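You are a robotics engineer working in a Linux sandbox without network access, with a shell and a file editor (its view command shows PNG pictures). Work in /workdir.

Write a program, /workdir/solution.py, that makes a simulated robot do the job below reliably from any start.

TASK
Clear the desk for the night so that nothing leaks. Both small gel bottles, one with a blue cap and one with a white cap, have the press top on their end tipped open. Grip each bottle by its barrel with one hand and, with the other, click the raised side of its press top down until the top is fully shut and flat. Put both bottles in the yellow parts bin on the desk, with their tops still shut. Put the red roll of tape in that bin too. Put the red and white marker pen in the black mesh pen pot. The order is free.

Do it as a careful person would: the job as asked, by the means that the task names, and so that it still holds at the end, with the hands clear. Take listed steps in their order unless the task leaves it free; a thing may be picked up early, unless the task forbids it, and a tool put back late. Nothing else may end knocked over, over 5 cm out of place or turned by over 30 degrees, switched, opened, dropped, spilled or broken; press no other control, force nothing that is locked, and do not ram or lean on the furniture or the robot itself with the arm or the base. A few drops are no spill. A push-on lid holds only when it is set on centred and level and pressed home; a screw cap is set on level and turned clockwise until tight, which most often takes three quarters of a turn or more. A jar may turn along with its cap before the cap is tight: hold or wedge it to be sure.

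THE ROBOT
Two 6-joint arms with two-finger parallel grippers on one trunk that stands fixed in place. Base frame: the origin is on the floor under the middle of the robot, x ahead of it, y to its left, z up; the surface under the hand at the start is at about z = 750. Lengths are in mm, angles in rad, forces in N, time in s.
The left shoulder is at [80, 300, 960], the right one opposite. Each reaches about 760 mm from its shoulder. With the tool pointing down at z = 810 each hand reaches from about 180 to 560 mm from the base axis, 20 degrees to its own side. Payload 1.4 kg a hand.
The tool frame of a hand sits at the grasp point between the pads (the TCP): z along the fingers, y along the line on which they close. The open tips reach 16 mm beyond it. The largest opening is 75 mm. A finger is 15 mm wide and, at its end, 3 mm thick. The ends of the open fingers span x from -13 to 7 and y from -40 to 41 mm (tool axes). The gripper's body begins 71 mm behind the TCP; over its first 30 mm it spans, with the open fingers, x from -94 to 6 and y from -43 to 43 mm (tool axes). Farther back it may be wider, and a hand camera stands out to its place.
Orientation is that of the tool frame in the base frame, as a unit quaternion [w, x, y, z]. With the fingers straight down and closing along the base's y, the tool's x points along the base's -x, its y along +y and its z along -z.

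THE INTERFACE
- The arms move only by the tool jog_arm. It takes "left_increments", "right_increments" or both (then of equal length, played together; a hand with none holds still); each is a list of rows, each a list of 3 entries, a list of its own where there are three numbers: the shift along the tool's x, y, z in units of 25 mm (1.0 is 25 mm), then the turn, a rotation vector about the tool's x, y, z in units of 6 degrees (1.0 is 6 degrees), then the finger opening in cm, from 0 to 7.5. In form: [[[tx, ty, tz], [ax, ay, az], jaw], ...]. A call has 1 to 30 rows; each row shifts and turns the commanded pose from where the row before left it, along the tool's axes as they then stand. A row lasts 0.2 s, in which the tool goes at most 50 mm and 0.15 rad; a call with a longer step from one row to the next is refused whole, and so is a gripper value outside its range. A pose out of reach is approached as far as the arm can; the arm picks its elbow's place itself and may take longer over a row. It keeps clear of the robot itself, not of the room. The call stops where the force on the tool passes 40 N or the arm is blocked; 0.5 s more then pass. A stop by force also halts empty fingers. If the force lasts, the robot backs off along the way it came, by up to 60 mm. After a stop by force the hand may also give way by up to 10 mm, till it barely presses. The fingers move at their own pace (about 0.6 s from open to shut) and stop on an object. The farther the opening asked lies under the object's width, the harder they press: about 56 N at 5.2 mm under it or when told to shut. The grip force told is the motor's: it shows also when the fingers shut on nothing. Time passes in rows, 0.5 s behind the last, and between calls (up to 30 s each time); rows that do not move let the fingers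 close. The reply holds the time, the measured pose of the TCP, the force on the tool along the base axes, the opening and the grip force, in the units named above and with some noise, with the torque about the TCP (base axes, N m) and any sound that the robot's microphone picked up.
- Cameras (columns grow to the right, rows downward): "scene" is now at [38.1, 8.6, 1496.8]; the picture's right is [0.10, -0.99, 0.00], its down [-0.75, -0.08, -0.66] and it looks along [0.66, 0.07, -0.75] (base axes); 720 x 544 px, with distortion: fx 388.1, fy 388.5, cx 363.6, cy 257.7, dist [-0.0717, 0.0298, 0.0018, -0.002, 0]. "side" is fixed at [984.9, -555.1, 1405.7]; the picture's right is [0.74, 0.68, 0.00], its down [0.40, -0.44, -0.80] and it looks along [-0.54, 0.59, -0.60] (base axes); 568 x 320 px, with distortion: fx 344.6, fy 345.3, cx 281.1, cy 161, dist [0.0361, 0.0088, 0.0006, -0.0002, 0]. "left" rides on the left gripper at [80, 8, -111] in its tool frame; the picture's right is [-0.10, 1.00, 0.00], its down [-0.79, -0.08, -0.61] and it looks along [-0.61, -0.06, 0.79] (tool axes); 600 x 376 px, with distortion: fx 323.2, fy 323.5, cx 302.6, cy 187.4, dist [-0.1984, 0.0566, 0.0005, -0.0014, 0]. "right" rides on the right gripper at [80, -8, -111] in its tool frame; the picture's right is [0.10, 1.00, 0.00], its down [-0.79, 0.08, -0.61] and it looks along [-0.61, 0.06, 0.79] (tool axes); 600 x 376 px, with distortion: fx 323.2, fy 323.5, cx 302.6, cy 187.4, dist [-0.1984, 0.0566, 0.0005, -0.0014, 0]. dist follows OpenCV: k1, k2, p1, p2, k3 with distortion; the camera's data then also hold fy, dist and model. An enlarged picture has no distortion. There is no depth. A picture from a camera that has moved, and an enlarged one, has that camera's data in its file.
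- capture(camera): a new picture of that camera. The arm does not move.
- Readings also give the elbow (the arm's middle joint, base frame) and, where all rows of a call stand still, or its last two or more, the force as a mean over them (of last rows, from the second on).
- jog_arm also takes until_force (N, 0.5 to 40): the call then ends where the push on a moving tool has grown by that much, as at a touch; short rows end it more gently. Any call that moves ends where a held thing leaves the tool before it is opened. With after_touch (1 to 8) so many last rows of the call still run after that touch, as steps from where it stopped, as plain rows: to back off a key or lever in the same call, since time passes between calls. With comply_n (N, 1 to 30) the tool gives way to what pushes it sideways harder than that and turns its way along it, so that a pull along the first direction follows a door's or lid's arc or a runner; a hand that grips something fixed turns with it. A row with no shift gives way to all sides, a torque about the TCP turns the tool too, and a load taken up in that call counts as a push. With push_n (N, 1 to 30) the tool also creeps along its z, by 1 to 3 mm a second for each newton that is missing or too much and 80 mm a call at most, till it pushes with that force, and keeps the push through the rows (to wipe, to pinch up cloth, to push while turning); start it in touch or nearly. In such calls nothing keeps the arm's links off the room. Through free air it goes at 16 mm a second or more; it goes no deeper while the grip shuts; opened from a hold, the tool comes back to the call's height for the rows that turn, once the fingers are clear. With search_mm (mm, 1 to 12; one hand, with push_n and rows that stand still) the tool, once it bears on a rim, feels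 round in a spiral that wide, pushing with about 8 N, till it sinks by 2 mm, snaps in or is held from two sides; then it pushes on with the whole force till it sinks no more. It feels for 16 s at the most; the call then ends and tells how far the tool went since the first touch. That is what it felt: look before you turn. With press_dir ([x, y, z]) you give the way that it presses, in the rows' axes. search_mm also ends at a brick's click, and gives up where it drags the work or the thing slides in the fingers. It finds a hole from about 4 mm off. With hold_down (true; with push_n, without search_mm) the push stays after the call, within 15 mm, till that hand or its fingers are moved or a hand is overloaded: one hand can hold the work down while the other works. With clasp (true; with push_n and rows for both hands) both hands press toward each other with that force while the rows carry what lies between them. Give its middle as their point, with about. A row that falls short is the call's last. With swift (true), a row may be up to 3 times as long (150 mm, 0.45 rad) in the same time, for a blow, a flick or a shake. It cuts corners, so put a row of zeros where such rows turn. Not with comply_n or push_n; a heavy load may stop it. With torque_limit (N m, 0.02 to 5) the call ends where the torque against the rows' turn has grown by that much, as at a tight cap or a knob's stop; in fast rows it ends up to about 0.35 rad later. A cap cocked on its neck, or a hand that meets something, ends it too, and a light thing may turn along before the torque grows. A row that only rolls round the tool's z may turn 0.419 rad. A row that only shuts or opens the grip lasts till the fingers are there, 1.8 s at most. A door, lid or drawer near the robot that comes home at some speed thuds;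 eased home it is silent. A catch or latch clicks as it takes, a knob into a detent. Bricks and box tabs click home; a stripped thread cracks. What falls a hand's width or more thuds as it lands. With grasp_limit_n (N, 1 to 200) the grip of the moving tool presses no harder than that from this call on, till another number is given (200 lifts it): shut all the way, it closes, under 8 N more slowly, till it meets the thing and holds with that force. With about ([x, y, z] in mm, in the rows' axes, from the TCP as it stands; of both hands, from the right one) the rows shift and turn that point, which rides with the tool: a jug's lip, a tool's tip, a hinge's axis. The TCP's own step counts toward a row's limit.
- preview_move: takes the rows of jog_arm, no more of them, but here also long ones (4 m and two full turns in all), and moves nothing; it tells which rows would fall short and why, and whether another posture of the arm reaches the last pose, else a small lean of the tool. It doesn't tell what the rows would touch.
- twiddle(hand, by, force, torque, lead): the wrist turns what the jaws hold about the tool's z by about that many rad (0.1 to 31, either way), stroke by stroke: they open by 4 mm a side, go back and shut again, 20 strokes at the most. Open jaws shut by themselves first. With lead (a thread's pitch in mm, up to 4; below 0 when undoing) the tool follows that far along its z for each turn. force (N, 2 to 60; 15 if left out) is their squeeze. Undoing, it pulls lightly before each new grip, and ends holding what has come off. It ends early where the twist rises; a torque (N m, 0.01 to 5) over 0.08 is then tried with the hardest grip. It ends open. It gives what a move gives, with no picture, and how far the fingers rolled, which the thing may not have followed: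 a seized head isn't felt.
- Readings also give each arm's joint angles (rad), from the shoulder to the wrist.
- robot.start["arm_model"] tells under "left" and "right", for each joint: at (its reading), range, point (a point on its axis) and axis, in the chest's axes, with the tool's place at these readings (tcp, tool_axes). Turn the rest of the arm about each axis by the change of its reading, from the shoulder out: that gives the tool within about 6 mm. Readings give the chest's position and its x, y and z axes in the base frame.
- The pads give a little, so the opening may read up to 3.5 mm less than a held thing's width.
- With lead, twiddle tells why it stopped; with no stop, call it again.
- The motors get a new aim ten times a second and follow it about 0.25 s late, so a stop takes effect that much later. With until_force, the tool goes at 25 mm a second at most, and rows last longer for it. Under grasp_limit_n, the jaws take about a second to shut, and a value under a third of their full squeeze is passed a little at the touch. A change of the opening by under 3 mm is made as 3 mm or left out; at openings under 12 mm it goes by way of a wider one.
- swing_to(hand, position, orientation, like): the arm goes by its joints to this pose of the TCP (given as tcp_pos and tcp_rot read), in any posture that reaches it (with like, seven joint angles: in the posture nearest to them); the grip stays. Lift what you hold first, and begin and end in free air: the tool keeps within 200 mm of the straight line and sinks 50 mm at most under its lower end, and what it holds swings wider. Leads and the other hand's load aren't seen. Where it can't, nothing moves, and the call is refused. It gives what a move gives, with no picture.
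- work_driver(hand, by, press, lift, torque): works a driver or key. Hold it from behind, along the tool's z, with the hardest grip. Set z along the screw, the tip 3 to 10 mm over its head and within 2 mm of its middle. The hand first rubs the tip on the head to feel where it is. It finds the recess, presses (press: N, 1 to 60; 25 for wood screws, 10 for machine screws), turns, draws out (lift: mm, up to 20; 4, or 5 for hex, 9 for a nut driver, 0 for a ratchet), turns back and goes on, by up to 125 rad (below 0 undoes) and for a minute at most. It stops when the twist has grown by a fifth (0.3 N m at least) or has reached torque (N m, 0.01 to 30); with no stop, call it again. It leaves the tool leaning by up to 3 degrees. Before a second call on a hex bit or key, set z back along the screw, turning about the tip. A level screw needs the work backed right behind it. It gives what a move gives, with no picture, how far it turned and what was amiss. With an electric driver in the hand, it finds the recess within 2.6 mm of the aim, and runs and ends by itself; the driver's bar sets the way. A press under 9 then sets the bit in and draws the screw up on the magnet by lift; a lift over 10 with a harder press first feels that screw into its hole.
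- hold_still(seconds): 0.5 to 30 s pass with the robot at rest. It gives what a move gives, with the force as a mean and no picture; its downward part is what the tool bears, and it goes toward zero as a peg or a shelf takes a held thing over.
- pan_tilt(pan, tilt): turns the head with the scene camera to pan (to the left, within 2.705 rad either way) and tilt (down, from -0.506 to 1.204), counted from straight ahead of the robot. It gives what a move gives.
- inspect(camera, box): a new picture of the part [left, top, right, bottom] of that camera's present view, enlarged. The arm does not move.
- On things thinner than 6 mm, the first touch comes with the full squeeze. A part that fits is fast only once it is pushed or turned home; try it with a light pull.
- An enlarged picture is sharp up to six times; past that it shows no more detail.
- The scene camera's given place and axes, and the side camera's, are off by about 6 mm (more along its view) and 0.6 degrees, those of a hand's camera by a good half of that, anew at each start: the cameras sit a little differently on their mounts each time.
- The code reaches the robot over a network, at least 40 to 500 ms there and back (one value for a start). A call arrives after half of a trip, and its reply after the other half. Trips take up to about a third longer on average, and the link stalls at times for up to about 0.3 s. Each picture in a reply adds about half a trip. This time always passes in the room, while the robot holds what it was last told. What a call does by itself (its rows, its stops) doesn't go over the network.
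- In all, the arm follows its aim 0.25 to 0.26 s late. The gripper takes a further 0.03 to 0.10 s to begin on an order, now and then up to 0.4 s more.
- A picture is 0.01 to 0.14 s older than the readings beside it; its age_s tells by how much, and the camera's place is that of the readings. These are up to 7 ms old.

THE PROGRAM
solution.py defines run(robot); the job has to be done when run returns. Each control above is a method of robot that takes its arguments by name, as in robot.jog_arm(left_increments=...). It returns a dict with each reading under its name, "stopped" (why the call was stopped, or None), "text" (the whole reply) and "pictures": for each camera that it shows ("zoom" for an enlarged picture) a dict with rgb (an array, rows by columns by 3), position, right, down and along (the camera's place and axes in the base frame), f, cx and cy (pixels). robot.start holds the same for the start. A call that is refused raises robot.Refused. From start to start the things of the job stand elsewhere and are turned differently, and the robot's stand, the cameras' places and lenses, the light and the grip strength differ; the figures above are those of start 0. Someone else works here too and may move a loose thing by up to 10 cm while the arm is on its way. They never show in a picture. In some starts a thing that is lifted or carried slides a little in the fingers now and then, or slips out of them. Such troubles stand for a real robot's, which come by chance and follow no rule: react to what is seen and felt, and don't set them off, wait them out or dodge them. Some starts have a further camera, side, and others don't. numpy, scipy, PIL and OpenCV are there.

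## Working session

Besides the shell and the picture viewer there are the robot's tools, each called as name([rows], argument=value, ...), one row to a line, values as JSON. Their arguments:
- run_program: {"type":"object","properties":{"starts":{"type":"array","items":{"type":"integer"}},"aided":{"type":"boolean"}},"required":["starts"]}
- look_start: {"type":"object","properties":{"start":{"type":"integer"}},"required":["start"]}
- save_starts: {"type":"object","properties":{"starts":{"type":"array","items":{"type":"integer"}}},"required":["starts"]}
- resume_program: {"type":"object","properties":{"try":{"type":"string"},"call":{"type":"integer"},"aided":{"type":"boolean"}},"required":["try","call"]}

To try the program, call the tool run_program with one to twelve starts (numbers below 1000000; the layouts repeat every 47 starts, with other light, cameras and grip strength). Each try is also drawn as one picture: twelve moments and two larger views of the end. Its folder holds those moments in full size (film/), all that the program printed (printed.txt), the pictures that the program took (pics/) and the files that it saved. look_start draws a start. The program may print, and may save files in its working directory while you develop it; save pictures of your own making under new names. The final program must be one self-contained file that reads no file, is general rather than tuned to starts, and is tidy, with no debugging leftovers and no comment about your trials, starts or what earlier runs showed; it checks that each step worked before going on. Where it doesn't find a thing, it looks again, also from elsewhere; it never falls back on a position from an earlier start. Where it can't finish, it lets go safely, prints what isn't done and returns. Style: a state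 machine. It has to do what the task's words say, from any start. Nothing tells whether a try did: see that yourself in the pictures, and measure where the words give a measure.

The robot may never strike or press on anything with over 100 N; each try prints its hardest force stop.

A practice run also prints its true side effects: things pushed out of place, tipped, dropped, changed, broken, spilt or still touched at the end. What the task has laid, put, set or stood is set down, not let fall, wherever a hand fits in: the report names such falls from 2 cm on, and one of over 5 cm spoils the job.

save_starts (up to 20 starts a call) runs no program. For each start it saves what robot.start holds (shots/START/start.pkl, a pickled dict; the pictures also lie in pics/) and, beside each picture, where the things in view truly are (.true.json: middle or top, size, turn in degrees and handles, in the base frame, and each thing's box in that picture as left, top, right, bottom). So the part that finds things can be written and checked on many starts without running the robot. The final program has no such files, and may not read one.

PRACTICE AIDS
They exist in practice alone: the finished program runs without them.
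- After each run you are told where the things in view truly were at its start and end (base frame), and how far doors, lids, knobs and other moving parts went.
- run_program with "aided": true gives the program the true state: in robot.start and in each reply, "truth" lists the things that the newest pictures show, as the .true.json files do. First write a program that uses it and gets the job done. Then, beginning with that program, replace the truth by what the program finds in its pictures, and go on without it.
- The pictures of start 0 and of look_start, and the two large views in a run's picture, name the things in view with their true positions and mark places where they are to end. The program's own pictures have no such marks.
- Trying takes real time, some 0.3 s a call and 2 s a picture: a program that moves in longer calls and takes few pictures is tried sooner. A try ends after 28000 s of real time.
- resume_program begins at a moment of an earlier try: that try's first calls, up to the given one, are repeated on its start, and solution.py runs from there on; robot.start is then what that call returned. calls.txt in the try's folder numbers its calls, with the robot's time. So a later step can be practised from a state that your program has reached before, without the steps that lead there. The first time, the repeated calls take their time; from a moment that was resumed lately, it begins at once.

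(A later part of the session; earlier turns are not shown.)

```bash
cd /workdir; cat src/f_plan.py
```

```text
# ----------------------------------------------------------------- planning

IMPOSSIBLE = 1000.0
APPROACH = 55.0
OPEN_JAW = {"bottle": 48.0, "tape": 33.0, "marker": 42.0, "bin": 44.0, "pot": 30.0}
FREE_JAW = {"bottle": 37.0, "tape": 27.0, "marker": 36.0}
PRESS_LEVER = 6.0

# A pick and place: the tool at and before the grip, at and above the release, and the thing at rest.
Move = namedtuple("Move", "side thing spot cost take before put above rest")
# A slide over the desk: the tool at and before the pinch, and the tool and the container on the way.
Slide = namedtuple("Slide", "side thing cost take before hand track")
# A place to shut a bottle: its pose, the holding tool at and before the grip, the pressing tool's axes.
Station = namedtuple("Station", "side thing presser cost stand take before turn")


def search(cost, bounds, rng, first=12000, rounds=7, brood=10):
    """Random search that closes in on the cheapest parameters; returns them and their cost."""
    low, high = np.array(bounds, float).T
    trials = rng.uniform(low, high, (first, len(low)))
    trials[0] = (low + high) / 2
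    costs = cost(trials)
    for i in range(rounds):
        best = np.argsort(costs)[:20]
        parents = np.repeat(trials[best], brood, 0)
        change = rng.normal(size=parents.shape) * (rng.random(parents.shape) < 0.5)
        children = np.clip(parents + change * (high - low) * 0.13 * 0.78 ** i, low, high)
        trials, costs = np.vstack([trials[best], children]), np.r_[costs[best], cost(children)]
    best = costs.argmin()
    return trials[best:best + 1], float(costs[best])


def barrier(lack, slope):
    """No cost while nothing is lacking, else prohibitive and growing."""
    return np.where(lack > 0, IMPOSSIBLE + slope * lack, 0.0)


def staged(cheap, dear, most=350):
    """Add a slow cost to the best candidates of a quick one; the rest count as impossible."""
    chosen = np.argsort(cheap)[:most]
    chosen = chosen[cheap[chosen] < IMPOSSIBLE]
    total = cheap + 4 * IMPOSSIBLE
    if len(chosen):
        total[chosen] = cheap[chosen] + dear(chosen)
    return total


def way_out(pose, upward, length, count):
    """Poses on a straight line away from tool poses, between backward (0) and upward (1)."""
    way = unit(upward[:, None] * UP - (1 - upward[:, None]) * pose[:, :3, 2])
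    along = np.linspace(0, 1, count)[:, None] * (way * np.reshape(length(way), (-1, 1)))[:, None]
    return shifted(pose[:, None], along)


def lowest(pose, balls):
    return (pose[..., 2, :3] @ balls[:, :3].T - balls[:, 3]).min(-1) + pose[..., 2, 3]


def tilt_of(pose):
    return np.arccos(np.clip(pose[..., 2, 2], -1, 1))


class Planner:
    """Finds poses and paths that keep the joints in range and the arms off everything."""

    def __init__(self, world, arms):
        self.world, self.arms = world, arms
        self.rng = np.random.default_rng(0)

    def joint_cost(self, side, q):
        """Cost of sequences of postures (..., steps, 6) for coming near a joint's end."""
        room = joint_room(q - self.arms[side].offsets).min(-1)
        return barrier(-room, 500) + 120 * np.maximum(0.2 - room, 0)

    def gaps(self, side, balls, skip=(), near=(), other=True):
        """Clearances of ball sets (..., n, 4): desk, trunk, other arm, things, and last the clutter."""
        shape, flat = balls.shape[:-1], balls.reshape(-1, 4)
        low = np.flatnonzero(flat[:, 2] - flat[:, 3] < DESK + 170)
        some = flat[low]
        bottom = some[:, 2] - some[:, 3]

        def least(chosen, distance):
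            full = np.full(len(flat), ROOMY)
            full[chosen] = np.minimum(distance, ROOMY)
            return full.reshape(shape).min(-1)

        gaps = [least(low, 2 * (bottom - DESK) + 12), least(slice(None), trunk_gap(flat))]
        if other:
            arm = self.arms["left" if side == "right" else "right"]
            theirs = arm_balls(arm.side, arm.q, arm.width)
            close = np.flatnonzero(((flat[:, :3] > theirs[:, :3].min(0) - 130)
                                    & (flat[:, :3] < theirs[:, :3].max(0) + 130)).all(1))
            between = (cdist(flat[close, :3], theirs[:, :3]) - theirs[:, 3]).min(1) - flat[close, 3]
            gaps.append(least(close, between - 14))
        for thing in self.world.things.values():
            if thing.pose is not None and thing not in skip:
                distance = distance_to(thing.kind, thing.pose, some)
                gaps.append(least(low, distance + 6 * (thing in near)))
        gaps.append(least(low, np.maximum(self.world.clutter[map_cells(some)] - some[:, 3],
                                          bottom - DESK - CLUTTER_HEIGHT)))
        return np.stack(gaps, -1)

    @staticmethod
    def crowding(gaps, need=6.0):
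        """Cost of clearances (..., steps, obstacles); clutter is only guessed, so it forbids nothing."""
        tight = ((ROOMY - np.maximum(gaps, 0)) / 6) ** 2
        return (barrier(need - gaps[..., :-1].min((-1, -2)), 10) + tight.max(-2).sum(-1) + tight.mean(-2).sum(-1)
                + 8 * np.clip(5 - gaps[..., -1].min(-1), 0, 25))

    def body(self, side, q, jaw, kind=None, grip=None):
        """Balls of an arm and, if grip gives its pose in the tool frame, of what it holds."""
        balls = arm_balls(side, q, jaw)
        if kind is None:
            return balls
        return np.concatenate([balls, moved_balls(tool_pose(side, q) @ grip, BALLS[kind])], -2)

    # ---- free paths

    def path(self, side, goal, load=None):
        """A joint path to the goal posture through two points on the way."""
        arm = self.arms[side]
        start = arm.q
        kind, grip = (load.kind, load.grip) if load else (None, None)
        jaw = max(arm.width, arm.jaw)
        travel = np.linalg.norm(np.diff(arm_balls(side, np.linspace(start, goal, 6), jaw)[..., :3], axis=0), axis=-1)
        count = int(np.clip(travel.sum(0).max() / 75, 2, 12))

        def postures(x):
            corners = np.linspace(start, goal, 4) + np.pad(x.reshape(-1, 2, 6), ((0, 0), (1, 1), (0, 0)))
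            part = np.arange(1, count + 1)[:, None] / count
            return (corners[:, :-1, None] + np.diff(corners, axis=1)[:, :, None] * part).reshape(len(x), -1, 6)

        def cost(x):
            q = postures(x)
            ends = min(joint_room(np.array([start, goal]) - arm.offsets).min(), 0)
            cheap = barrier(ends - 0.005 - joint_room(q - arm.offsets).min(-1), 500) + 6 * (x * x).sum(1) ** 0.5
            if kind == "bottle":
                tilts = tilt_of(tool_pose(side, q) @ grip)
                cheap += 150 * np.maximum(tilts.max(1) - np.maximum(tilts[:, 0], tilts[:, -1]) - 0.2, 0)

            def dear(i):
                gaps = self.gaps(side, self.body(side, q[i], jaw, kind, grip), skip=[load])
                return self.crowding(np.minimum(gaps + relief, ROOMY), 8.0) + 3 * np.mean(
                    ((ROOMY - np.minimum(gaps, ROOMY)) / 6) ** 2, 1).sum(-1)
            return staged(cheap, dear, 60)

        end_gaps = self.gaps(side, self.body(side, np.array([start, goal]), jaw, kind, grip), skip=[load])
        steps = np.arange(1, 3 * count + 1)[:, None]
        relief = np.maximum(np.maximum(ROOMY - end_gaps[0], 0) * 0.5 ** (steps - 1),
                            np.maximum(ROOMY - end_gaps[1], 0) * 0.5 ** (3 * count - steps))
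        best = np.zeros((1, 12))
        price = cost(best)[0]
        spread = np.tile([0.25, 0.55, 0.55, 0.55, 0.35, 0.4], 2)
        for scale in (0.5, 1.0, 1.5):
            if price < (12 if scale == 0.5 else 150):
                break
            x, new_price = search(cost, np.outer(spread * scale, [-1, 1]), self.rng, 120, 5, 3)
            if new_price < price:
                best, price = x, new_price
        if price >= IMPOSSIBLE:
            raise Trouble(f"no free path for the {side} arm")
        return postures(best)[0]

    def escape(self, side):
        """A short straight path that takes a hand up and away from whatever it is near."""
        arm = self.arms[side]

        def postures(x):
            way = unit(np.c_[x[:, :2], np.ones(len(x))])
            return joints_for(side, shifted(arm.pose, way[:, None] * np.linspace(10, 60, 6)[:, None]))

        def cost(x):
            q = postures(x)
            gaps = self.gaps(side, self.body(side, q, arm.width))[..., :-1]
            return (np.maximum(15 - gaps, 0) ** 2).sum((1, 2)) + 5 * (x * x).sum(1) + barrier(
                -0.03 - joint_room(q - arm.offsets).min(1), 500)
        return postures(search(cost, [(-1.5, 1.5)] * 2, self.rng, 150, 2, 3)[0])[0]

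    def fits(self, side, thing, put, above):
        """Whether a held thing can still be taken straight from above to a corrected release pose."""
        q = joints_for(side, shifted(put, np.linspace(0, 1, 9)[:, None] * (above[:3, 3] - put[:3, 3])))
        gaps = self.gaps(side, self.body(side, q, FREE_JAW[thing.kind], thing.kind, thing.grip), [thing], other=False)
        return joint_room(q - self.arms[side].offsets).min() > -0.025 and gaps[:, :-1].min() > 3

    # ---- grips

    @staticmethod
    def grips(thing, x):
        """Tool poses that grip a thing, and their cost, from four numbers between -1 and 1."""
        a, b, c, d = x.T
        if thing.kind == "tape":
            pitch = 0.2 + 0.55 * b
            turn = pointing(3.3 * a, pitch)
            wall = thing.pose[:3, 3] + 23.5 * np.where(c > 0, 1, -1)[:, None] * turn[:, :, 1]
            pose, cost = frame(wall - turn @ [-2.0, 0, 9.0], turn), 12 * pitch ** 2
        elif thing.kind == "bottle" and thing.upright:
            pitch = 0.4 + 0.95 * b
            height = 35 + 16 * np.cos(pitch) + 7 * np.abs(np.sin(pitch))
            pose, cost = thing.pose @ frame(height[:, None] * UP, pointing(3.3 * a, pitch)), 6 * pitch ** 2
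        else:
            if thing.kind == "marker":
                axis = thing.pose[:3, 0] * np.where(d > 0, 1, -1)[:, None]
                along = 16 + 32 * np.abs(d)
                cost = 0.3 * np.abs(along - 36)
            else:
                axis = thing.pose[:3, 2] * np.ones((len(x), 1))
                along, cost = 44 + 0 * d, 0 * d
            pitch, lean = 0.3 + 0.7 * b, 0.2 * a
            heading = np.arctan2(-axis[:, 1], -axis[:, 0])
            turn = spin("z", heading) @ spin("x", lean) @ pointing(0 * a, pitch, np.pi * (c > 0))
            pose = frame(thing.pose[:3, 3] + axis * along[:, None] - turn @ [0, 0, 6.0], turn)
            cost = cost + 10 * pitch ** 2 + 900 * lean ** 2
        fingers = hand_balls("left", OPEN_JAW[thing.kind])[:30]
        rise = np.maximum(DESK + 1 - lowest(pose, fingers), 0)
        return shifted(pose, rise[:, None] * UP), cost + barrier(rise - 6, 10)

    def move(self, side, thing, spot, held=False, effort=1, ignore=()):
        """Plan to take a thing (unless it is held) to a spot; returns a Move."""
        kind = thing.kind

        def build(x):
            if held:
                take, cost = np.repeat((thing.pose @ inverse(thing.grip))[None], len(x), 0), 0.0
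            else:
                take, cost = self.grips(thing, x[:, :4])
            grip = inverse(take) @ thing.pose
            rest, rest_cost = spot.poses(thing, x[:, 6:], grip)
            depth = np.maximum(spot.rim + 14 - lowest(rest, BALLS[kind]), 35)
            come = way_out(take, 0.6 * x[:, 4], lambda way: APPROACH, 3)
            leave = way_out(rest @ inverse(grip), x[:, 5], lambda way: depth / np.maximum(way[:, 2], 0.65), 9)
            return come, leave, grip, rest, cost + rest_cost

        def cost(x):
            come, leave, grip, _, cheap = build(x)
            q_come = joints_for(side, np.concatenate([come, shifted(come[:, :1], 30 * UP)], 1))
            q_leave = joints_for(side, leave)
            cheap = cheap + self.joint_cost(side, q_leave) + (0 if held else self.joint_cost(side, q_come))
            cheap += barrier(spot.rim + 10 - lowest(leave[:, -1] @ grip, BALLS[kind]), 10)

            def dear(i):
                balls = self.body(side, q_leave[i], FREE_JAW[kind], kind, grip[i, None])
                total = self.crowding(self.gaps(side, balls, skip=[thing], other=False))
                if not held:
                    balls = self.body(side, q_come[i, :3], OPEN_JAW[kind])
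                    total += self.crowding(self.gaps(side, balls, ignore, [thing], False))
                    as_read = self.body(side, q_come[i, 0] - self.arms[side].offsets, OPEN_JAW[kind])
                    total += barrier(3 - trunk_gap(as_read.reshape(-1, 4)).reshape(len(i), -1).min(1), 10)
                return total
            return staged(cheap, dear)

        bounds = [(-1, 1)] * 4 + [(0, 1), (0.2, 1)] + spot.bounds(thing)
        x, price = search(cost, bounds, self.rng, 12000 * effort, 6 + 2 * effort, 10 * effort)
        come, leave, _, rest, _ = build(x)
        return Move(side, thing, spot, price, come[0, 0], come[0, -1], leave[0, 0], leave[0, -1], rest[0])

    def slide(self, side, thing, wish, ignore=()):
        """Plan to pinch the rim of a container and slide it to where wish(poses) is least.

        A wall that is pinched askew swings into line with the fingers as they close.
        """
        jaw, part = OPEN_JAW[thing.kind], np.linspace(0, 1, 7)[:, None]
        skip = [thing, *ignore, *(other for other in self.world.standing() if other.inside is thing)]

        def build(x):
            if thing.kind == "bin":
                back = np.abs(x[:, 0]) < 0.33
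                rim = np.where(back[:, None], np.c_[42 * x[:, 1], 111 + 0 * back], np.c_[71 * np.sign(x[:, 0]), 88 * x[:, 1]])
                heading = np.where(back, 0, np.pi / 2) + np.pi * (x[:, 2] > 0)
                askew = np.sign(x[:, 11]) * np.maximum(np.abs(x[:, 11]) - 0.4, 0) * ~back
                cost = 12.0 * back + 150 * np.abs(askew)
            else:
                rim = 39 * np.c_[np.cos(3.3 * x[:, 0]), np.sin(3.3 * x[:, 0])]
                heading, askew, cost = 3.3 * x[:, 0] + np.pi / 2 + np.pi * (x[:, 2] > 0), 0 * x[:, 0], 0.0
            height = REST_HEIGHT[thing.kind] - 20 + 16 * np.cos(x[:, 3]) + 7 * np.sin(x[:, 3])
            pinch = frame(np.c_[rim, height], pointing(heading, x[:, 3]))
            take = thing.pose @ frame(pinch[:, :3, 3], pointing(heading + askew, x[:, 3]))
            lined_up = take @ inverse(pinch)
            start = np.c_[lined_up[:, :2, 3], askew + yaw_of(thing.pose)]
            end = x[:, 5:8] + [*thing.pose[:2, 3], yaw_of(thing.pose)]
            steps = start[:, None] + (end - start)[:, None] * part + 4 * part * (1 - part) * x[:, None, 8:11]
            track = frame(steps * [1, 1, 0] + thing.pose[2, 3] * UP, spin("z", steps[..., 2]))
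            cost = cost + np.linalg.norm(np.diff(steps * [1, 1, 90], axis=1), axis=-1).sum(1) / 8
            return way_out(take, x[:, 4], lambda way: 45, 3), track, pinch, cost

        def cost(x):
            come, track, pinch, cheap = build(x)
            hand = track @ pinch[:, None]
            leave = shifted(hand[:, -1:], (come[:, -1, :3, 3] - come[:, 0, :3, 3])[:, None])
            q = joints_for(side, np.concatenate([come, hand, leave], 1))
            cheap = cheap + self.joint_cost(side, q) + wish(track[:, -1])

            def dear(i):
                total = self.crowding(self.gaps(side, self.body(side, q[i, :3], jaw), ignore, [thing], False))
                total += self.crowding(self.gaps(side, self.body(side, q[i, 3:], jaw), skip, other=False))
                swept = self.gaps(side, moved_balls(track[i], BALLS[thing.kind]), skip, other=False)
                total += self.crowding((swept + relief)[..., 1:])
                return total + self.world.off_desk(thing.kind, track[i]).max(1)
            return staged(cheap, dear, 200)

        at_rest = self.gaps(side, moved_balls(thing.pose, BALLS[thing.kind]), skip, other=False)
        relief = np.maximum(8 - at_rest, 0)
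        bounds = [(-1, 1)] * 3 + [(0.2, 1.3), (0.4, 1), (-260, 260), (-260, 260), (-1.2, 1.2),
                                  (-70, 70), (-70, 70), (-0.4, 0.4), (-1.1, 1.1)]
        x, price = search(cost, bounds, self.rng, 40000, 12)
        come, track, pinch, _ = build(x)
        return Slide(side, thing, price, come[0, 0], come[0, -1], track[0] @ pinch[0], track[0])

    def viewpoint(self, side, target, wish):
        """Plan a posture high over the things from which the hand's camera sees a point."""
        mount = inverse(self.arms[side].mount)

        def build(x):
            axes = pointing(x[:, 0], np.pi / 2 - x[:, 1], x[:, 2])
            camera = frame(target - axes[:, :, 2] * x[:, 3:4], axes @ spin("x", -x[:, 4]))
            return camera, joints_for(side, camera @ mount)

        def cost(x):
            camera, q = build(x)
            cheap = self.joint_cost(side, q[:, None]) + wish(camera, q) + x[:, 3] / 12

            def dear(i):
                balls = self.body(side, q[i, None], 75.0)
                low = (balls[:, 0, :, 2] - balls[:, 0, :, 3]).min(1)
                return self.crowding(self.gaps(side, balls), 25.0) + barrier(DESK + 150 - low, 5)
            return staged(cheap, dear, 200)

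        x, price = search(cost, [(-3.3, 3.3), (0.5, 1.45), (-3.3, 3.3), (260, 460), (0.05, 0.3)], self.rng, 8000, 5)
        if price >= IMPOSSIBLE:
            raise Trouble(f"the {side} hand has no way to look there")
        return build(x)[1][0]

    def station(self, holder, bottle, wish=None):
        """Plan a barrel grip and a press, where the bottle stands or, given a wish, on a new place."""
        presser = "left" if holder == "right" else "right"

        def build(x):
            stand = np.repeat(bottle.pose[None], len(x), 0)
            if wish:
                stand = frame(np.c_[x[:, 7:9], np.full(len(x), DESK + BOTTLE_HALF_HEIGHT)], spin("z", x[:, 9]))
            hold = stand @ frame(x[:, 2:3] * UP, pointing(np.pi * (x[:, 0] > 0), x[:, 1], np.pi))
            turn = pointing(yaw_of(hold @ frame(rotation=spin("y", -np.pi / 2))) + np.pi + x[:, 3], x[:, 4], x[:, 5])
            return stand, way_out(hold, 0.5 * x[:, 6], lambda way: APPROACH, 3), self.press_pose(stand, turn)

        def cost(x):
            stand, come, press = build(x)
            q_hold = joints_for(holder, come)
            q_press = joints_for(presser, shifted(press[:, None], np.outer([-8, 10, 45], UP)))
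            cheap = self.joint_cost(holder, q_hold) + self.joint_cost(presser, q_press) + 8 * x[:, 4] ** 2
            if wish:
                cheap += wish(stand) + self.world.off_desk("bottle", stand)

            def dear(i):
                holding = self.body(holder, q_hold[i], OPEN_JAW["bottle"])
                pressing = self.body(presser, q_press[i], 0)
                total = self.crowding(self.gaps(holder, holding, [bottle], other=False))
                total += self.crowding(self.gaps(presser, pressing, [bottle], other=False))
                total += self.crowding(self.gaps(holder, moved_balls(stand[i, None], BALLS["bottle"]),
                                                 [bottle], other=False)[..., 1:], 12.0)
                between = gap_between(pressing, self.body(holder, q_hold[i, :1], 25))
                lack = (np.array([14, 24, 24]) - between).max(1)
                return total + barrier(lack, 10) + 3 * np.maximum(lack + 12, 0)
            return staged(cheap, dear, 200)

        bounds = [(-1, 1), (0.65, 1.0), (0, 17), (-1.3, 1.3), (0.3, 1.0), (-3.6, 3.6), (0, 1),
                  (300, 640), (-230, 260), (-3.3, 3.3)]
        x, price = search(cost, bounds, self.rng, 60000 if wish else 6000, 9)
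        stand, come, press = build(x)
        return Station(holder, bottle, presser, price, stand[0], come[0, 0], come[0, -1], press[0, :3, :3])

    @staticmethod
    def press_pose(stand, turn, lever=PRESS_LEVER):
        """The tool pose whose shut fingertips touch the raised side of a top that lies flat."""
        corners = FINGERTIP @ np.swapaxes(turn, -1, -2)
        height = corners[..., 2:] - corners[..., 2:].min(-2, keepdims=True)
        weight = np.exp(-height / 1.5)
        tip = (corners * weight).sum(-2) / weight.sum(-2)
        tip[..., 2] = corners[..., 2].min(-1)
        return frame(carry(stand, np.array([[0, lever, CAP_TOP]]))[..., 0, :] - tip, turn)


class InBin:
    """Anywhere on the floor of the bin, let go no higher than most_fall."""

    def __init__(self, container, most_fall):
        self.container, self.most_fall, self.rim = container, most_fall, DESK + 125

    def bounds(self, thing):
        lean = 0.7 if thing.kind == "tape" else 0.0
        return [(-50, 50), (-95, 95), (-3.3, 3.3), (-lean, lean), (-lean, lean), (0, self.most_fall)]

    def poses(self, thing, x, grip):
        turn = spin("x", x[:, 3]) @ spin("y", x[:, 4]) @ spin("z", x[:, 2])
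        pose = frame(carry(self.container.pose, np.c_[x[:, :2], 0 * x[:, 0]]), turn)
        lift = x[:, 5] * (thing.kind == "tape")
        pose[:, 2, 3] += CONTAINER_FLOOR + lift - lowest(pose, BALLS[thing.kind])
        fall = pose[:, 2, 3] - CONTAINER_FLOOR - REST_HEIGHT[thing.kind]
        return pose, 4 * fall + barrier(fall - self.most_fall - 0.5, 10)


class InPot:
    """Standing on the floor of the pot, with the end far from the fingers down."""

    def __init__(self, container):
        self.container, self.rim = container, DESK + 98

    def bounds(self, thing):
        return [(-14, 14), (-14, 14), (-3.3, 3.3), (-0.3, 0.3), (-0.3, 0.3)]

    def poses(self, thing, x, grip):
        up_end = np.sign(inverse(grip)[:, 0, 3])
        turn = spin("x", x[:, 3]) @ spin("y", x[:, 4]) @ spin("z", x[:, 2]) @ spin("y", -up_end * np.pi / 2)
        pose = frame(self.container.pose[:3, 3] + np.c_[x[:, :2], 0 * x[:, 0]], turn)
        pose[:, 2, 3] += CONTAINER_FLOOR + 2 - lowest(pose, BALLS[thing.kind])
        return pose, 60 * (x[:, 3] ** 2 + x[:, 4] ** 2)


class OnDesk:
    """Resting on a free part of the desk; wish(poses) prices the places."""

    def __init__(self, world, wish, around=(480, 50, 0), spread=(260, 330, 3.3)):
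        self.world, self.wish, self.container, self.rim = world, wish, None, DESK
        self.around, self.spread = np.array(around, float), np.array(spread, float)

    def bounds(self, thing):
        return list(zip(self.around - self.spread, self.around + self.spread))

    def poses(self, thing, x, grip):
        pose = frame(np.c_[x[:, :2], np.full(len(x), DESK + REST_HEIGHT[thing.kind])], spin("z", x[:, 2]))
        return pose, self.wish(pose) + self.world.off_desk(thing.kind, pose)
```

```bash
cd /workdir; cat src/g_job.py src/h_run.py
```

```text
# ------------------------------------------------------------ what to do next

GOOD_ENOUGH = 170.0
TAPE_FALL = 12.0
MIDDLE = np.array([440.0, 0.0])


def cheapest(plans):
    """The cheapest of the plans, or None if none is possible."""
    return min((plan for plan in plans if plan and plan.cost < IMPOSSIBLE), key=lambda plan: plan.cost, default=None)


def distance_from(point, poses):
    return np.linalg.norm(poses[..., :2, 3] - point[:2], axis=-1)


def displacement(pose, poses):
    """How far poses are shifted and turned from a pose on the desk."""
    return distance_from(pose[:2, 3], poses), np.abs(wrap(yaw_of(poses) - yaw_of(pose)))


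def overreach(side, kind, poses):
    """By how much poses of the bin are too far for an arm to set a thing of this kind on its floor."""
    far = distance_from(shoulder(side), poses)
    askew = np.arccos(np.clip(((poses[..., :2, 3] - shoulder(side)[:2]) * poses[..., :2, 1]).sum(-1) / far, -1, 1))
    return far - np.interp(askew, [0.5, 1.05, 1.5], [660, 620, 585] if kind == "tape" else [715, 690, 670])


def astray(container):
    shift, turn = displacement(container.home, container.pose)
    return shift > 40 or turn > 0.44


class Strategy:
    """Chooses the next Move, Slide or Station from the state of things."""

    def __init__(self, world, planner):
        self.world, self.planner = world, planner
        self.tape, self.marker, self.pot, self.bin = (world.things[name] for name in ("tape", "marker", "pot", "bin"))
        self.bottles = [world.things["blue bottle"], world.things["white bottle"]]
        self.tape_fall = TAPE_FALL
        self.bin_wanted_near = False

    def left_to_do(self):
        tasks = [f"shut the {bottle.name}" for bottle in self.bottles if not bottle.shut]
        tasks += [f"put the {thing.name} in the bin" for thing in (*self.bottles, self.tape) if not thing.inside]
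        tasks += ["put the marker in the pot"] * (not self.marker.inside)
        return tasks + [f"put the {box.name} back" for box in (self.bin, self.pot) if box.pose is not None and astray(box)]

    def next_plan(self):
        return next(filter(None, self.options()), None)

    def options(self):
        """Plans for the open tasks, most urgent first; None where a task can't be done just now."""
        known = [thing for thing in self.world.standing() if not thing.inside]
        bottles = sorted((bottle for bottle in self.bottles if bottle in known),
                         key=lambda bottle: (not bottle.shut, distance_from(MIDDLE, bottle.pose)))
        if self.bin in known:
            if self.tape in known:
                yield self.stowing(self.tape, InBin(self.bin, self.tape_fall))
            home_will_do = min(overreach(side, "bottle", self.bin.home) for side in SIDE) < 20
            if bottles and astray(self.bin) and home_will_do and not self.bin_wanted_near:
                yield self.putting_back(self.bin)
        for bottle in bottles:
            if not bottle.shut:
                yield self.shutting(bottle)
            elif self.bin in known:
                yield self.stowing(bottle, InBin(self.bin, 0.0))
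        if self.bin in known and astray(self.bin):
            yield self.putting_back(self.bin)
        if self.marker in known and self.pot in known:
            yield self.stowing(self.marker, InPot(self.pot))
        if self.pot in known and astray(self.pot):
            yield self.putting_back(self.pot)

    def moving(self, thing, spot, ignore=()):
        return cheapest(self.planner.move(side, thing, spot, ignore=ignore) for side in SIDE)

    def loose(self, but):
        """The things that could be moved out of the way, the handiest first."""
        return [thing for thing in (self.marker, self.tape, *self.bottles, self.pot)
                if thing.pose is not None and not thing.inside and thing is not but]

    def stowing(self, thing, spot):
        """Into the container at once, by way of the middle of the desk, or after fetching the bin."""
        direct = self.moving(thing, spot)
        if direct and direct.cost < GOOD_ENOUGH:
            return direct
        side = min(SIDE, key=lambda side: distance_from(shoulder(side), spot.container.pose))
        first = self.moving(thing, self.handy(thing, side))
        if not (direct or first):
            return self.freeing(thing)
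        best = cheapest([direct, first and thing.handled < 5 and self.relayed(first, spot)])
        if spot.container is self.bin and self.bin.handled < 6 and not (best and best.cost < GOOD_ENOUGH + 50):
            fetch = self.fetching_bin(thing)
            self.bin_wanted_near |= bool(fetch) and thing.kind == "bottle"
            return fetch or best
        return best

    def handy(self, thing, side):
        """The middle of the desk, where both arms reach, and this one easily."""
        def wish(poses):
            way = unit(poses[:, :2, 3] - shoulder(side)[:2])
            across = (way * poses[:, :2, 1]).sum(1) * (thing.kind == "marker")
            return 0.3 * distance_from(MIDDLE + [0, 70 * SIDE[side]], poses) + 40 * across ** 2
        return OnDesk(self.world, wish)

    def relayed(self, first, spot):
        """A first move, priced by the move to the spot that could follow it."""
        thing = first.thing
        pose, thing.pose = thing.pose, first.rest
        second = self.moving(thing, spot)
        thing.pose = pose
        return second and first._replace(cost=second.cost + 50)

    def freeing(self, thing):
        """Clear away what keeps the hands from gripping a thing."""
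        for other in self.loose(thing):
            move = distance_from(thing.pose[:2, 3], other.pose) < 250 and self.moving(thing, self.handy(thing, "left"), [other])
            if move:
                hand = moved_balls(np.array([move.take, move.before]), hand_balls(move.side, OPEN_JAW[thing.kind]))
                return self.clearing(other, [hand])
        return None

    def fetching_bin(self, thing):
        """Slide the bin nearer, to where the thing can be set on its floor."""
        def too_far(poses):
            return np.array([overreach(side, thing.kind, poses) for side in SIDE])

        now = too_far(self.bin.pose).min()
        relay = np.array([[np.clip(distance_from(shoulder(side), thing.pose) - 540, 0, 60) / 2] for side in SIDE])
        for allowed in sorted({min(12, now - 30), min(75, now - 30)}):
            def wish(poses):
                far = too_far(poses)
                return barrier(far.min(0) - allowed, 5) + (1.5 * np.maximum(far - min(0, now - 55), 0) + relay).min(0)

            plan = self.sliding(self.bin, wish)
            if plan:
                return plan
        return None

    def putting_back(self, container):
        def wish(poses):
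            shift, turn = displacement(container.home, poses)
            return 3 * shift + 250 * turn + barrier(np.maximum(shift - 32, 100 * (turn - 0.37)), 10)
        return self.sliding(container, wish)

    def sliding(self, container, wish):
        """Slide a container, or first clear away what blocks it."""
        def slide(sides, ignore):
            return cheapest(self.planner.slide(side, container, wish, ignore) for side in sides)

        others = self.loose(container)
        plan = slide(SIDE, [])
        unblocked = not plan and slide(SIDE, others)
        for blockers in [*combinations(others, 1), *combinations(others, 2)] if unblocked else []:
            later = slide([unblocked.side], blockers)
            plan = later and self.clearing(blockers[0], [moved_balls(later.track, BALLS[container.kind]),
                                                         moved_balls(later.hand, hand_balls(later.side, 44.0))])
            if plan:
                break
        return plan

    def clearing(self, thing, swept):
        """Get a thing out of the way of these sets of balls."""
        if thing.handled >= 4:
            return None
        swept = np.concatenate([balls.reshape(-1, 4) for balls in swept])
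        swept = cKDTree(swept[swept[:, 2] < DESK + 2 * REST_HEIGHT[thing.kind] + 40, :2])

        def wish(poses):
            room = swept.query(poses[:, :2, 3])[0] - np.abs(corners_of(thing.kind)[:, :2]).max()
            return barrier(28 - room, 5) + 0.1 * distance_from(thing.pose[:2, 3], poses)

        if thing is self.pot:
            return cheapest(self.planner.slide(side, thing, wish) for side in SIDE)
        away = self.moving(thing, InPot(self.pot)) if thing is self.marker and self.pot.pose is not None else None
        return away or self.moving(thing, OnDesk(self.world, wish))

    def shutting(self, bottle):
        """Hold and press where the bottle stands, or first take it to where both hands can."""
        def here():
            return cheapest(self.planner.station(side, bottle) for side in SIDE)

        stay = here() if bottle.upright else None
        if stay and (stay.cost < GOOD_ENOUGH or bottle.handled >= 3):
            return stay
        if bottle.handled >= 6:
            return None
        stations = [self.planner.station(side, bottle, lambda poses: 0.05 * distance_from(bottle.pose[:2, 3], poses))
                    for side in SIDE]
        moves = []
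        for station in stations:
            if station.cost < (stay.cost - 50 if stay else IMPOSSIBLE):
                spot = OnDesk(self.world, lambda poses: 0, [*station.stand[:2, 3], yaw_of(station.stand)], (0, 0, 0))
                move = self.moving(bottle, spot)
                moves.append(move and move._replace(cost=move.cost + station.cost))
        plan = cheapest(moves) or stay
        if plan is None and cheapest(stations):
            plan = self.moving(bottle, self.handy(bottle, cheapest(stations).side)) or self.freeing(bottle)
        return plan


# ------------------------------------------------------------ state machine

HEAD = {"pan": 0.15, "tilt": 0.95}
SQUEEZE = {"bottle": 20.0, "barrel": 12.0, "tape": 25.0, "marker": 25.0, "bin": 50.0, "pot": 20.0}
HELD_WIDTH = {"bottle": (19.0, 27.0), "barrel": (20.0, 28.0), "tape": (10.0, 19.0), "marker": (13.0, 22.0),
              "bin": (0.8, 16.0), "pot": (0.5, 9.0)}
SURE_OF_LABELS = 0.22
MOST_TROUBLES, MOST_STEPS = 14, 45


def park_pose(side):
    return frame([380, 400 * SIDE[side], 1060], pointing(0.26 * SIDE[side], 0.61))


class Job:
    """The states of the job; each does one step, checks it and returns the next state."""

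    def __init__(self, robot):
        self.robot, self.world = robot, World(robot)
        self.arms, self.things = self.world.arms, self.world.things
        self.planner = Planner(self.world, self.arms)
        self.strategy = Strategy(self.world, self.planner)
        self.plan = self.scene = None
        self.troubles = self.steps = self.searches = self.dead_ends = 0

    # ---- seeing

    def picture(self, camera, points=None):
        """A view from a camera, enlarged round the points if they are given."""
        if points is None:
            return self.world.view(self.robot.capture(camera=camera)["pictures"][camera], camera)
        whole = self.scene if camera == "scene" else self.world.hand_view(camera)
        pixels = np.clip(whole.project(points), 0, whole.size)
        half = whole.size * np.clip((np.ptp(pixels, axis=0) / whole.size).max(), 1 / 6, 1) / 2
        middle = np.clip((pixels.min(0) + pixels.max(0)) / 2, half, whole.size - half)
        box = np.r_[middle - half, middle + half].astype(int).tolist()
        return self.world.view(self.robot.inspect(camera=camera, box=box)["pictures"]["zoom"], camera)

    def close_up(self, camera, thing, margin):
        return self.picture(camera, thing.pose[:3, 3] + block(*[(-margin, margin)] * 2, (-45, 60)))

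    def overview(self):
        return self.picture("scene", block((190, 860), (-450, 450), (DESK, DESK + 60)))

    def study(self, view, wanted=None):
        """Learn from a view; look again for whatever is not where it was, or is wanted and hidden."""
        self.world.observe(view)
        for thing in [thing for thing in self.world.standing() if not thing.inside
                      and (thing.missed or (thing is wanted and not thing.seen))]:
            self.trace(thing, view, thing.missed)

    def trace(self, thing, view, missed):
        """Check with the head camera whether a thing has moved, and find it again if so."""
        before = thing.pose
        close = self.close_up("scene", thing, 150 + 100 * (thing.kind == "bin"))
        self.world.observe(close)
        if thing.seen or not (missed or thing.missed):
            return
        gone = thing.missed
        if not any(self.world.find(other, thing, before[:3, 3], 135) for other in (close, view)):
            if gone:
                thing.pose = None
                raise Trouble(f"the {thing.name} is not where it was")
            return
        print(f"the {thing.name} has moved by {distance_from(before[:2, 3], thing.pose):.0f} mm")
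        if thing.home is not None and thing is not getattr(self.plan, "touched", None):
            thing.home = thing.pose @ inverse(before) @ thing.home

    def find_missing(self, view, centre, radius):
        for thing in sorted(self.things.values(), key=lambda thing: -WIDTH[thing.kind]):
            if thing.pose is None and self.world.find(view, thing, centre, radius) and thing.home is None:
                thing.home = thing.pose

    def missing(self):
        return [thing for thing in self.things.values() if thing.pose is None and not thing.inside]

    # ---- moving

    def travel(self, arm, pose, load=None):
        arm.follow(self.planner.path(arm.side, joints_for(arm.side, pose), load))

    def park(self, arm):
        if arm.miss(park_pose(arm.side)) > 40:
            self.travel(arm, park_pose(arm.side))
            arm.resync()

    def look_from(self, arm, point, wish):
        """Take the open hand to where its camera sees a point."""
        q = self.planner.viewpoint(arm.side, point, wish)
        arm.jaw = 75.0
        arm.follow(self.planner.path(arm.side, q))

    @property
    def arm(self):
        return self.arms[self.plan.side]

    def check_hold(self, arm, thing, kind):
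        low, high = HELD_WIDTH[kind]
        if not low < arm.width < high:
            raise Trouble(f"the {arm.side} hand does not hold the {thing.name}: it is {arm.width:.1f} mm open")

    # ---- states: getting to know the desk

    def survey(self):
        first_views = [self.world.view(self.robot.start["pictures"][side], side) for side in SIDE]
        self.robot.pan_tilt(**HEAD)
        for arm in self.arms.values():
            arm.resync()
            arm.follow([joints_for(arm.side, shifted(arm.pose, 35 * UP)), joints_for(arm.side, park_pose(arm.side))])
        self.scene = self.picture("scene")
        view = self.overview()
        self.find_missing(view, *WORK_AREA)
        for first in first_views:
            self.world.observe(first, fingers=True)
        return self.calibrate

    def calibrate(self):
        """Let each hand look at the things from a few sides, which shows how its joints are off."""
        for arm in self.arms.values():
            postures = [arm.start_posture]
            for _ in range(2):
                places = np.array([thing.pose[:3, 3] for thing in self.world.standing()] + [[*MIDDLE, DESK]])
                weights = np.exp(-np.linalg.norm(places - shoulder(arm.side), axis=1) / 150)

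                def wish(cameras, q):
                    x, y, z = np.moveaxis(carry(inverse(cameras), places), -1, 0)
                    framed = (np.abs(x) < 0.7 * z) & (y > -0.45 * z) & (y < -0.02 * z)
                    sameness = sum(np.exp(-(((q - other) / 0.8) ** 2).sum(1) / 2) for other in postures)
                    return 60 * sameness - 25 * np.minimum((framed * 350 / np.maximum(z, 300)).sum(1), 3.5)

                self.look_from(arm, np.average(places, 0, weights), wish)
                postures.append(arm.q)
                view = self.picture(arm.side)
                self.world.observe(view, fingers=True)
                self.find_missing(view, *WORK_AREA)
            self.park(arm)
        return self.settle

    def settle(self):
        """Note where the containers belong and where the desk is free."""
        view = self.overview()
        self.study(view)
        for thing in self.world.standing():
            thing.home = thing.pose
        self.world.map_desk(view)
        return self.choose

    def search(self):
        """Look for missing things with the head, then with the hands from over the desk."""
        self.searches += 1
        self.find_missing(self.overview(), *WORK_AREA)
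        for x, y in ((450, -170), (450, 200), (680, -170), (680, 200)):
            if self.missing():
                place = np.array([x, y, DESK])
                self.find_missing(self.picture("scene", place + block((-150, 150), (-220, 220), (0, 90))), place, 240)
        for x, y in self.planner.rng.permutation([(450, -200), (450, 250), (680, -150), (680, 200)]):
            if self.missing():
                place, arm = np.array([x, y, DESK]), self.arms["left" if y > 0 else "right"]
                self.look_from(arm, place, lambda cameras, q: 80 * cameras[:, 2, 2])
                view = self.picture(arm.side)
                self.world.observe(view)
                self.find_missing(view, place, 280)
                self.park(arm)
        return self.choose

    def read_labels(self):
        """Look at a bottle from the side; its back label marks the raised side of the top."""
        bottle = self.unread()
        bottle.readings += 1
        if bottle.readings == 1:
            self.study(self.close_up("scene", bottle, 40))
            return self.choose
        near = sorted(self.arms.values(), key=lambda arm: distance_from(shoulder(arm.side), bottle.pose))
        arm = near[bottle.readings == 4]
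        barrel = bottle.pose[:3, 3] + np.outer([-25, 0], UP)

        def wish(cameras, q):
            way = unit(cameras[:, :3, 3] - barrel[1])
            hidden = np.mean([self.world.hidden(bottle, np.tile(point, (len(q), 1)), way) for point in barrel], 0)
            again = sum(np.exp(4 * (way @ other - 1)) for other in bottle.read_from)
            return 200 * hidden + 60 * again - 90 * np.abs(way @ bottle.pose[:3, 1]) + 60 * way[:, 2]

        self.look_from(arm, barrel[1], wish)
        view = self.close_up(arm.side, bottle, 60)
        bottle.read_from.append(unit(view.pose[:3, 3] - barrel[1]))
        self.study(view)
        self.park(arm)
        return self.choose

    def unread(self):
        return next((bottle for bottle in self.strategy.bottles if bottle.pose is not None and bottle.upright
                     and not bottle.shut and bottle.readings < 5 and bottle.certainty() < SURE_OF_LABELS), None)

    # ---- states: choosing

    def choose(self):
        self.plan = None
        if self.missing() and self.searches < 3:
            return self.search
        if self.unread():
            return self.read_labels
        self.steps += 1
        if not self.strategy.left_to_do() or self.steps > MOST_STEPS:
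            return self.finish
        self.plan = self.strategy.next_plan()
        if self.plan:
            self.dead_ends = 0
            return self.approach
        self.dead_ends += 1
        self.strategy.tape_fall = min(self.strategy.tape_fall + 12, 38)
        return self.choose if self.dead_ends < 3 else self.finish

    def review(self):
        """With both hands out of the way, see whether all is still where it is thought to be."""
        for arm in self.arms.values():
            self.park(arm)
        self.plan = None
        self.study(self.overview())
        return self.choose

    # ---- states: taking hold

    def approach(self):
        plan, thing = self.plan, self.plan.thing
        planned = thing.pose
        self.arm.jaw = OPEN_JAW[thing.kind]
        self.travel(self.arm, plan.before)
        self.study(self.picture(plan.side), thing)
        shift, turn = displacement(planned, thing.pose)
        round_grip = thing.kind in ("tape", "pot") or (thing.kind == "bottle" and thing.upright)
        if shift > 15 or turn > (0.4 if isinstance(plan, Station) else np.inf if round_grip else 0.2):
            return self.review
        change = frame(thing.pose[:3, 3] - planned[:3, 3]) if round_grip else thing.pose @ inverse(planned)
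        self.plan = plan._replace(take=change @ plan.take, before=change @ plan.before)
        return self.grip

    def grip(self):
        plan, thing, arm = self.plan, self.plan.thing, self.arm
        kind = "barrel" if isinstance(plan, Station) else thing.kind
        arm.glide(plan.before, 6)
        arm.glide(shifted(plan.take, 26 * unit(plan.before[:3, 3] - plan.take[:3, 3])), 1.5, 14)
        if arm.ease(plan.take) > 9:
            raise Trouble(f"the {arm.side} hand did not get to the {thing.name}")
        arm.fingers(0, SQUEEZE[kind])
        self.world.put(thing, thing.pose, 2.0, 0.02)
        self.check_hold(arm, thing, kind)
        if isinstance(plan, Station):
            return self.press
        thing.handled += 1
        if isinstance(plan, Slide):
            return self.slide
        thing.holder, thing.grip = arm, inverse(arm.pose) @ thing.pose
        thing.grip[1, 3] = (inverse(plan.take) @ thing.pose)[1, 3]
        return self.transport

    # ---- states: carrying and sliding

    def transport(self):
        plan, thing, arm = self.plan, self.plan.thing, self.arm
        if lowest(arm.pose @ thing.grip, BALLS[thing.kind]) < DESK + 15:
            arm.glide(shifted(arm.pose, 28 * UP), 12, 14)
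            self.check_hold(arm, thing, thing.kind)
        for _ in range(4):
            self.travel(arm, self.plan.above, thing)
            self.check_hold(arm, thing, thing.kind)
            container = plan.spot.container
            before = {other: other.pose for other in self.world.standing()}
            self.study(self.picture(plan.side), container)
            moved = max(distance_from(pose[:2, 3], other.pose) for other, pose in before.items())
            rest = container.pose @ inverse(before[container]) @ self.plan.rest if container else self.plan.rest
            put = rest @ inverse(thing.grip)
            if moved < 10 and self.planner.fits(plan.side, thing, put, self.plan.above):
                self.plan = self.plan._replace(rest=rest, put=put, above=put @ inverse(self.plan.put) @ self.plan.above)
                return self.set_down
            self.plan = self.planner.move(plan.side, thing, plan.spot, held=True)
            if self.plan.cost >= IMPOSSIBLE:
                break
        raise Trouble(f"the {thing.name} can't be set down there")

    def set_down(self):
        plan, thing, arm = self.plan, self.plan.thing, self.arm
        arm.glide(plan.above, 2.5)
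        arm.glide(shifted(plan.put, 12 * UP), 2.0, 14)
        arm.ease(shifted(plan.put, -1.5 * UP), 4)
        self.check_hold(arm, thing, thing.kind)
        rest = arm.pose @ thing.grip
        arm.fingers(FREE_JAW[thing.kind])
        self.world.set_down(thing, rest, plan.spot.container)
        arm.glide(plan.above, 10, 14)
        self.study(self.picture(plan.side))
        return self.review

    def slide(self):
        plan, thing, arm = self.plan, self.plan.thing, self.arm
        grip = inverse(plan.hand[0]) @ plan.track[0]
        try:
            arm.follow(arm.line(plan.hand[1:], 12))
            arm.glide(plan.hand[-1], 4, 12)
            self.check_hold(arm, thing, thing.kind)
        finally:
            self.world.put(thing, resting(thing.kind, arm.pose @ grip), 8.0, 0.08)
        arm.fingers(OPEN_JAW[thing.kind] - 14)
        arm.glide(shifted(arm.pose, plan.before[:3, 3] - plan.take[:3, 3]), 12, 14)
        return self.review

    # ---- states: shutting a bottle

    def press(self):
        """One hand holds the barrel, which has turned into line with its fingers; the other clicks the top."""
        plan, bottle, holder, presser = self.plan, self.plan.thing, self.arm, self.arms[self.plan.presser]
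        across = unit(holder.pose[:3, 1] * [1, 1, 0])
        across *= np.sign(across @ bottle.pose[:3, 1])
        centre = bottle.pose[:3, 3] + across * (across @ (holder.pose[:3, 3] - bottle.pose[:3, 3]))
        self.world.put(bottle, frame(centre, np.stack([np.cross(across, UP), across, UP], 1)), 2.0, 0.02)
        bottle.votes -= np.abs(np.sin(YAWS))
        presser.jaw = 0.0
        self.travel(presser, shifted(self.planner.press_pose(bottle.pose, plan.turn), 45 * UP))
        for lever in (PRESS_LEVER, PRESS_LEVER + 1.5, PRESS_LEVER - 1.5):
            presser.glide(shifted(self.planner.press_pose(bottle.pose, plan.turn), 24 * UP), 3, 12)
            self.world.observe(self.close_up(presser.side, bottle, 50))
            touch = self.planner.press_pose(bottle.pose, plan.turn, lever)
            presser.glide(shifted(touch, 12 * UP), 1.0, 8)
            presser.ease(shifted(touch, 4 * UP))
            self.check_hold(holder, bottle, "barrel")
            bottle.shut = presser.press_until_click()
            presser.glide(shifted(touch, 14 * UP), 6, 8)
            if bottle.shut:
                return self.let_go
        bottle.votes, bottle.readings = 0 * bottle.votes, 1
        raise Trouble(f"the top of the {bottle.name} did not click")

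    def let_go(self):
        presser = self.arms[self.plan.presser]
        presser.glide(shifted(presser.pose, 30 * UP), 12)
        self.park(presser)
        self.arm.fingers(OPEN_JAW["bottle"])
        self.arm.glide(self.plan.before, 12, 14)
        return self.review

    # ---- states: trouble and the end

    def recover(self):
        """Set down or give up what is held, back the hands off, and start over from what is seen."""
        for thing in self.things.values():
            arm = thing.holder
            if arm and HELD_WIDTH[thing.kind][0] < arm.width < HELD_WIDTH[thing.kind][1]:
                spot = OnDesk(self.world, lambda poses: 0.2 * distance_from(MIDDLE, poses))
                self.plan = self.planner.move(arm.side, thing, spot, held=True, effort=2)
                if self.plan.cost < IMPOSSIBLE:
                    return self.transport
            if arm:
                thing.holder = thing.pose = None
                self.searches = 0
        for arm in sorted(self.arms.values(), key=lambda arm: -arm.pose[2, 3]):
            if arm.pose[2, 3] < DESK + 160:
                arm.fingers(min(arm.width + 18, 75))
                arm.follow(self.planner.escape(arm.side))
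            self.park(arm)
        return self.review

    def finish(self):
        for task in self.strategy.left_to_do():
            print("not done:", task)
        return None


def run(robot):
    job = Job(robot)
    state = job.survey
    while state:
        try:
            state = state()
        except (Trouble, robot.Refused) as trouble:
            print("trouble:", trouble)
            job.troubles += 1
            state = job.recover if job.troubles < MOST_TROUBLES else job.finish
```

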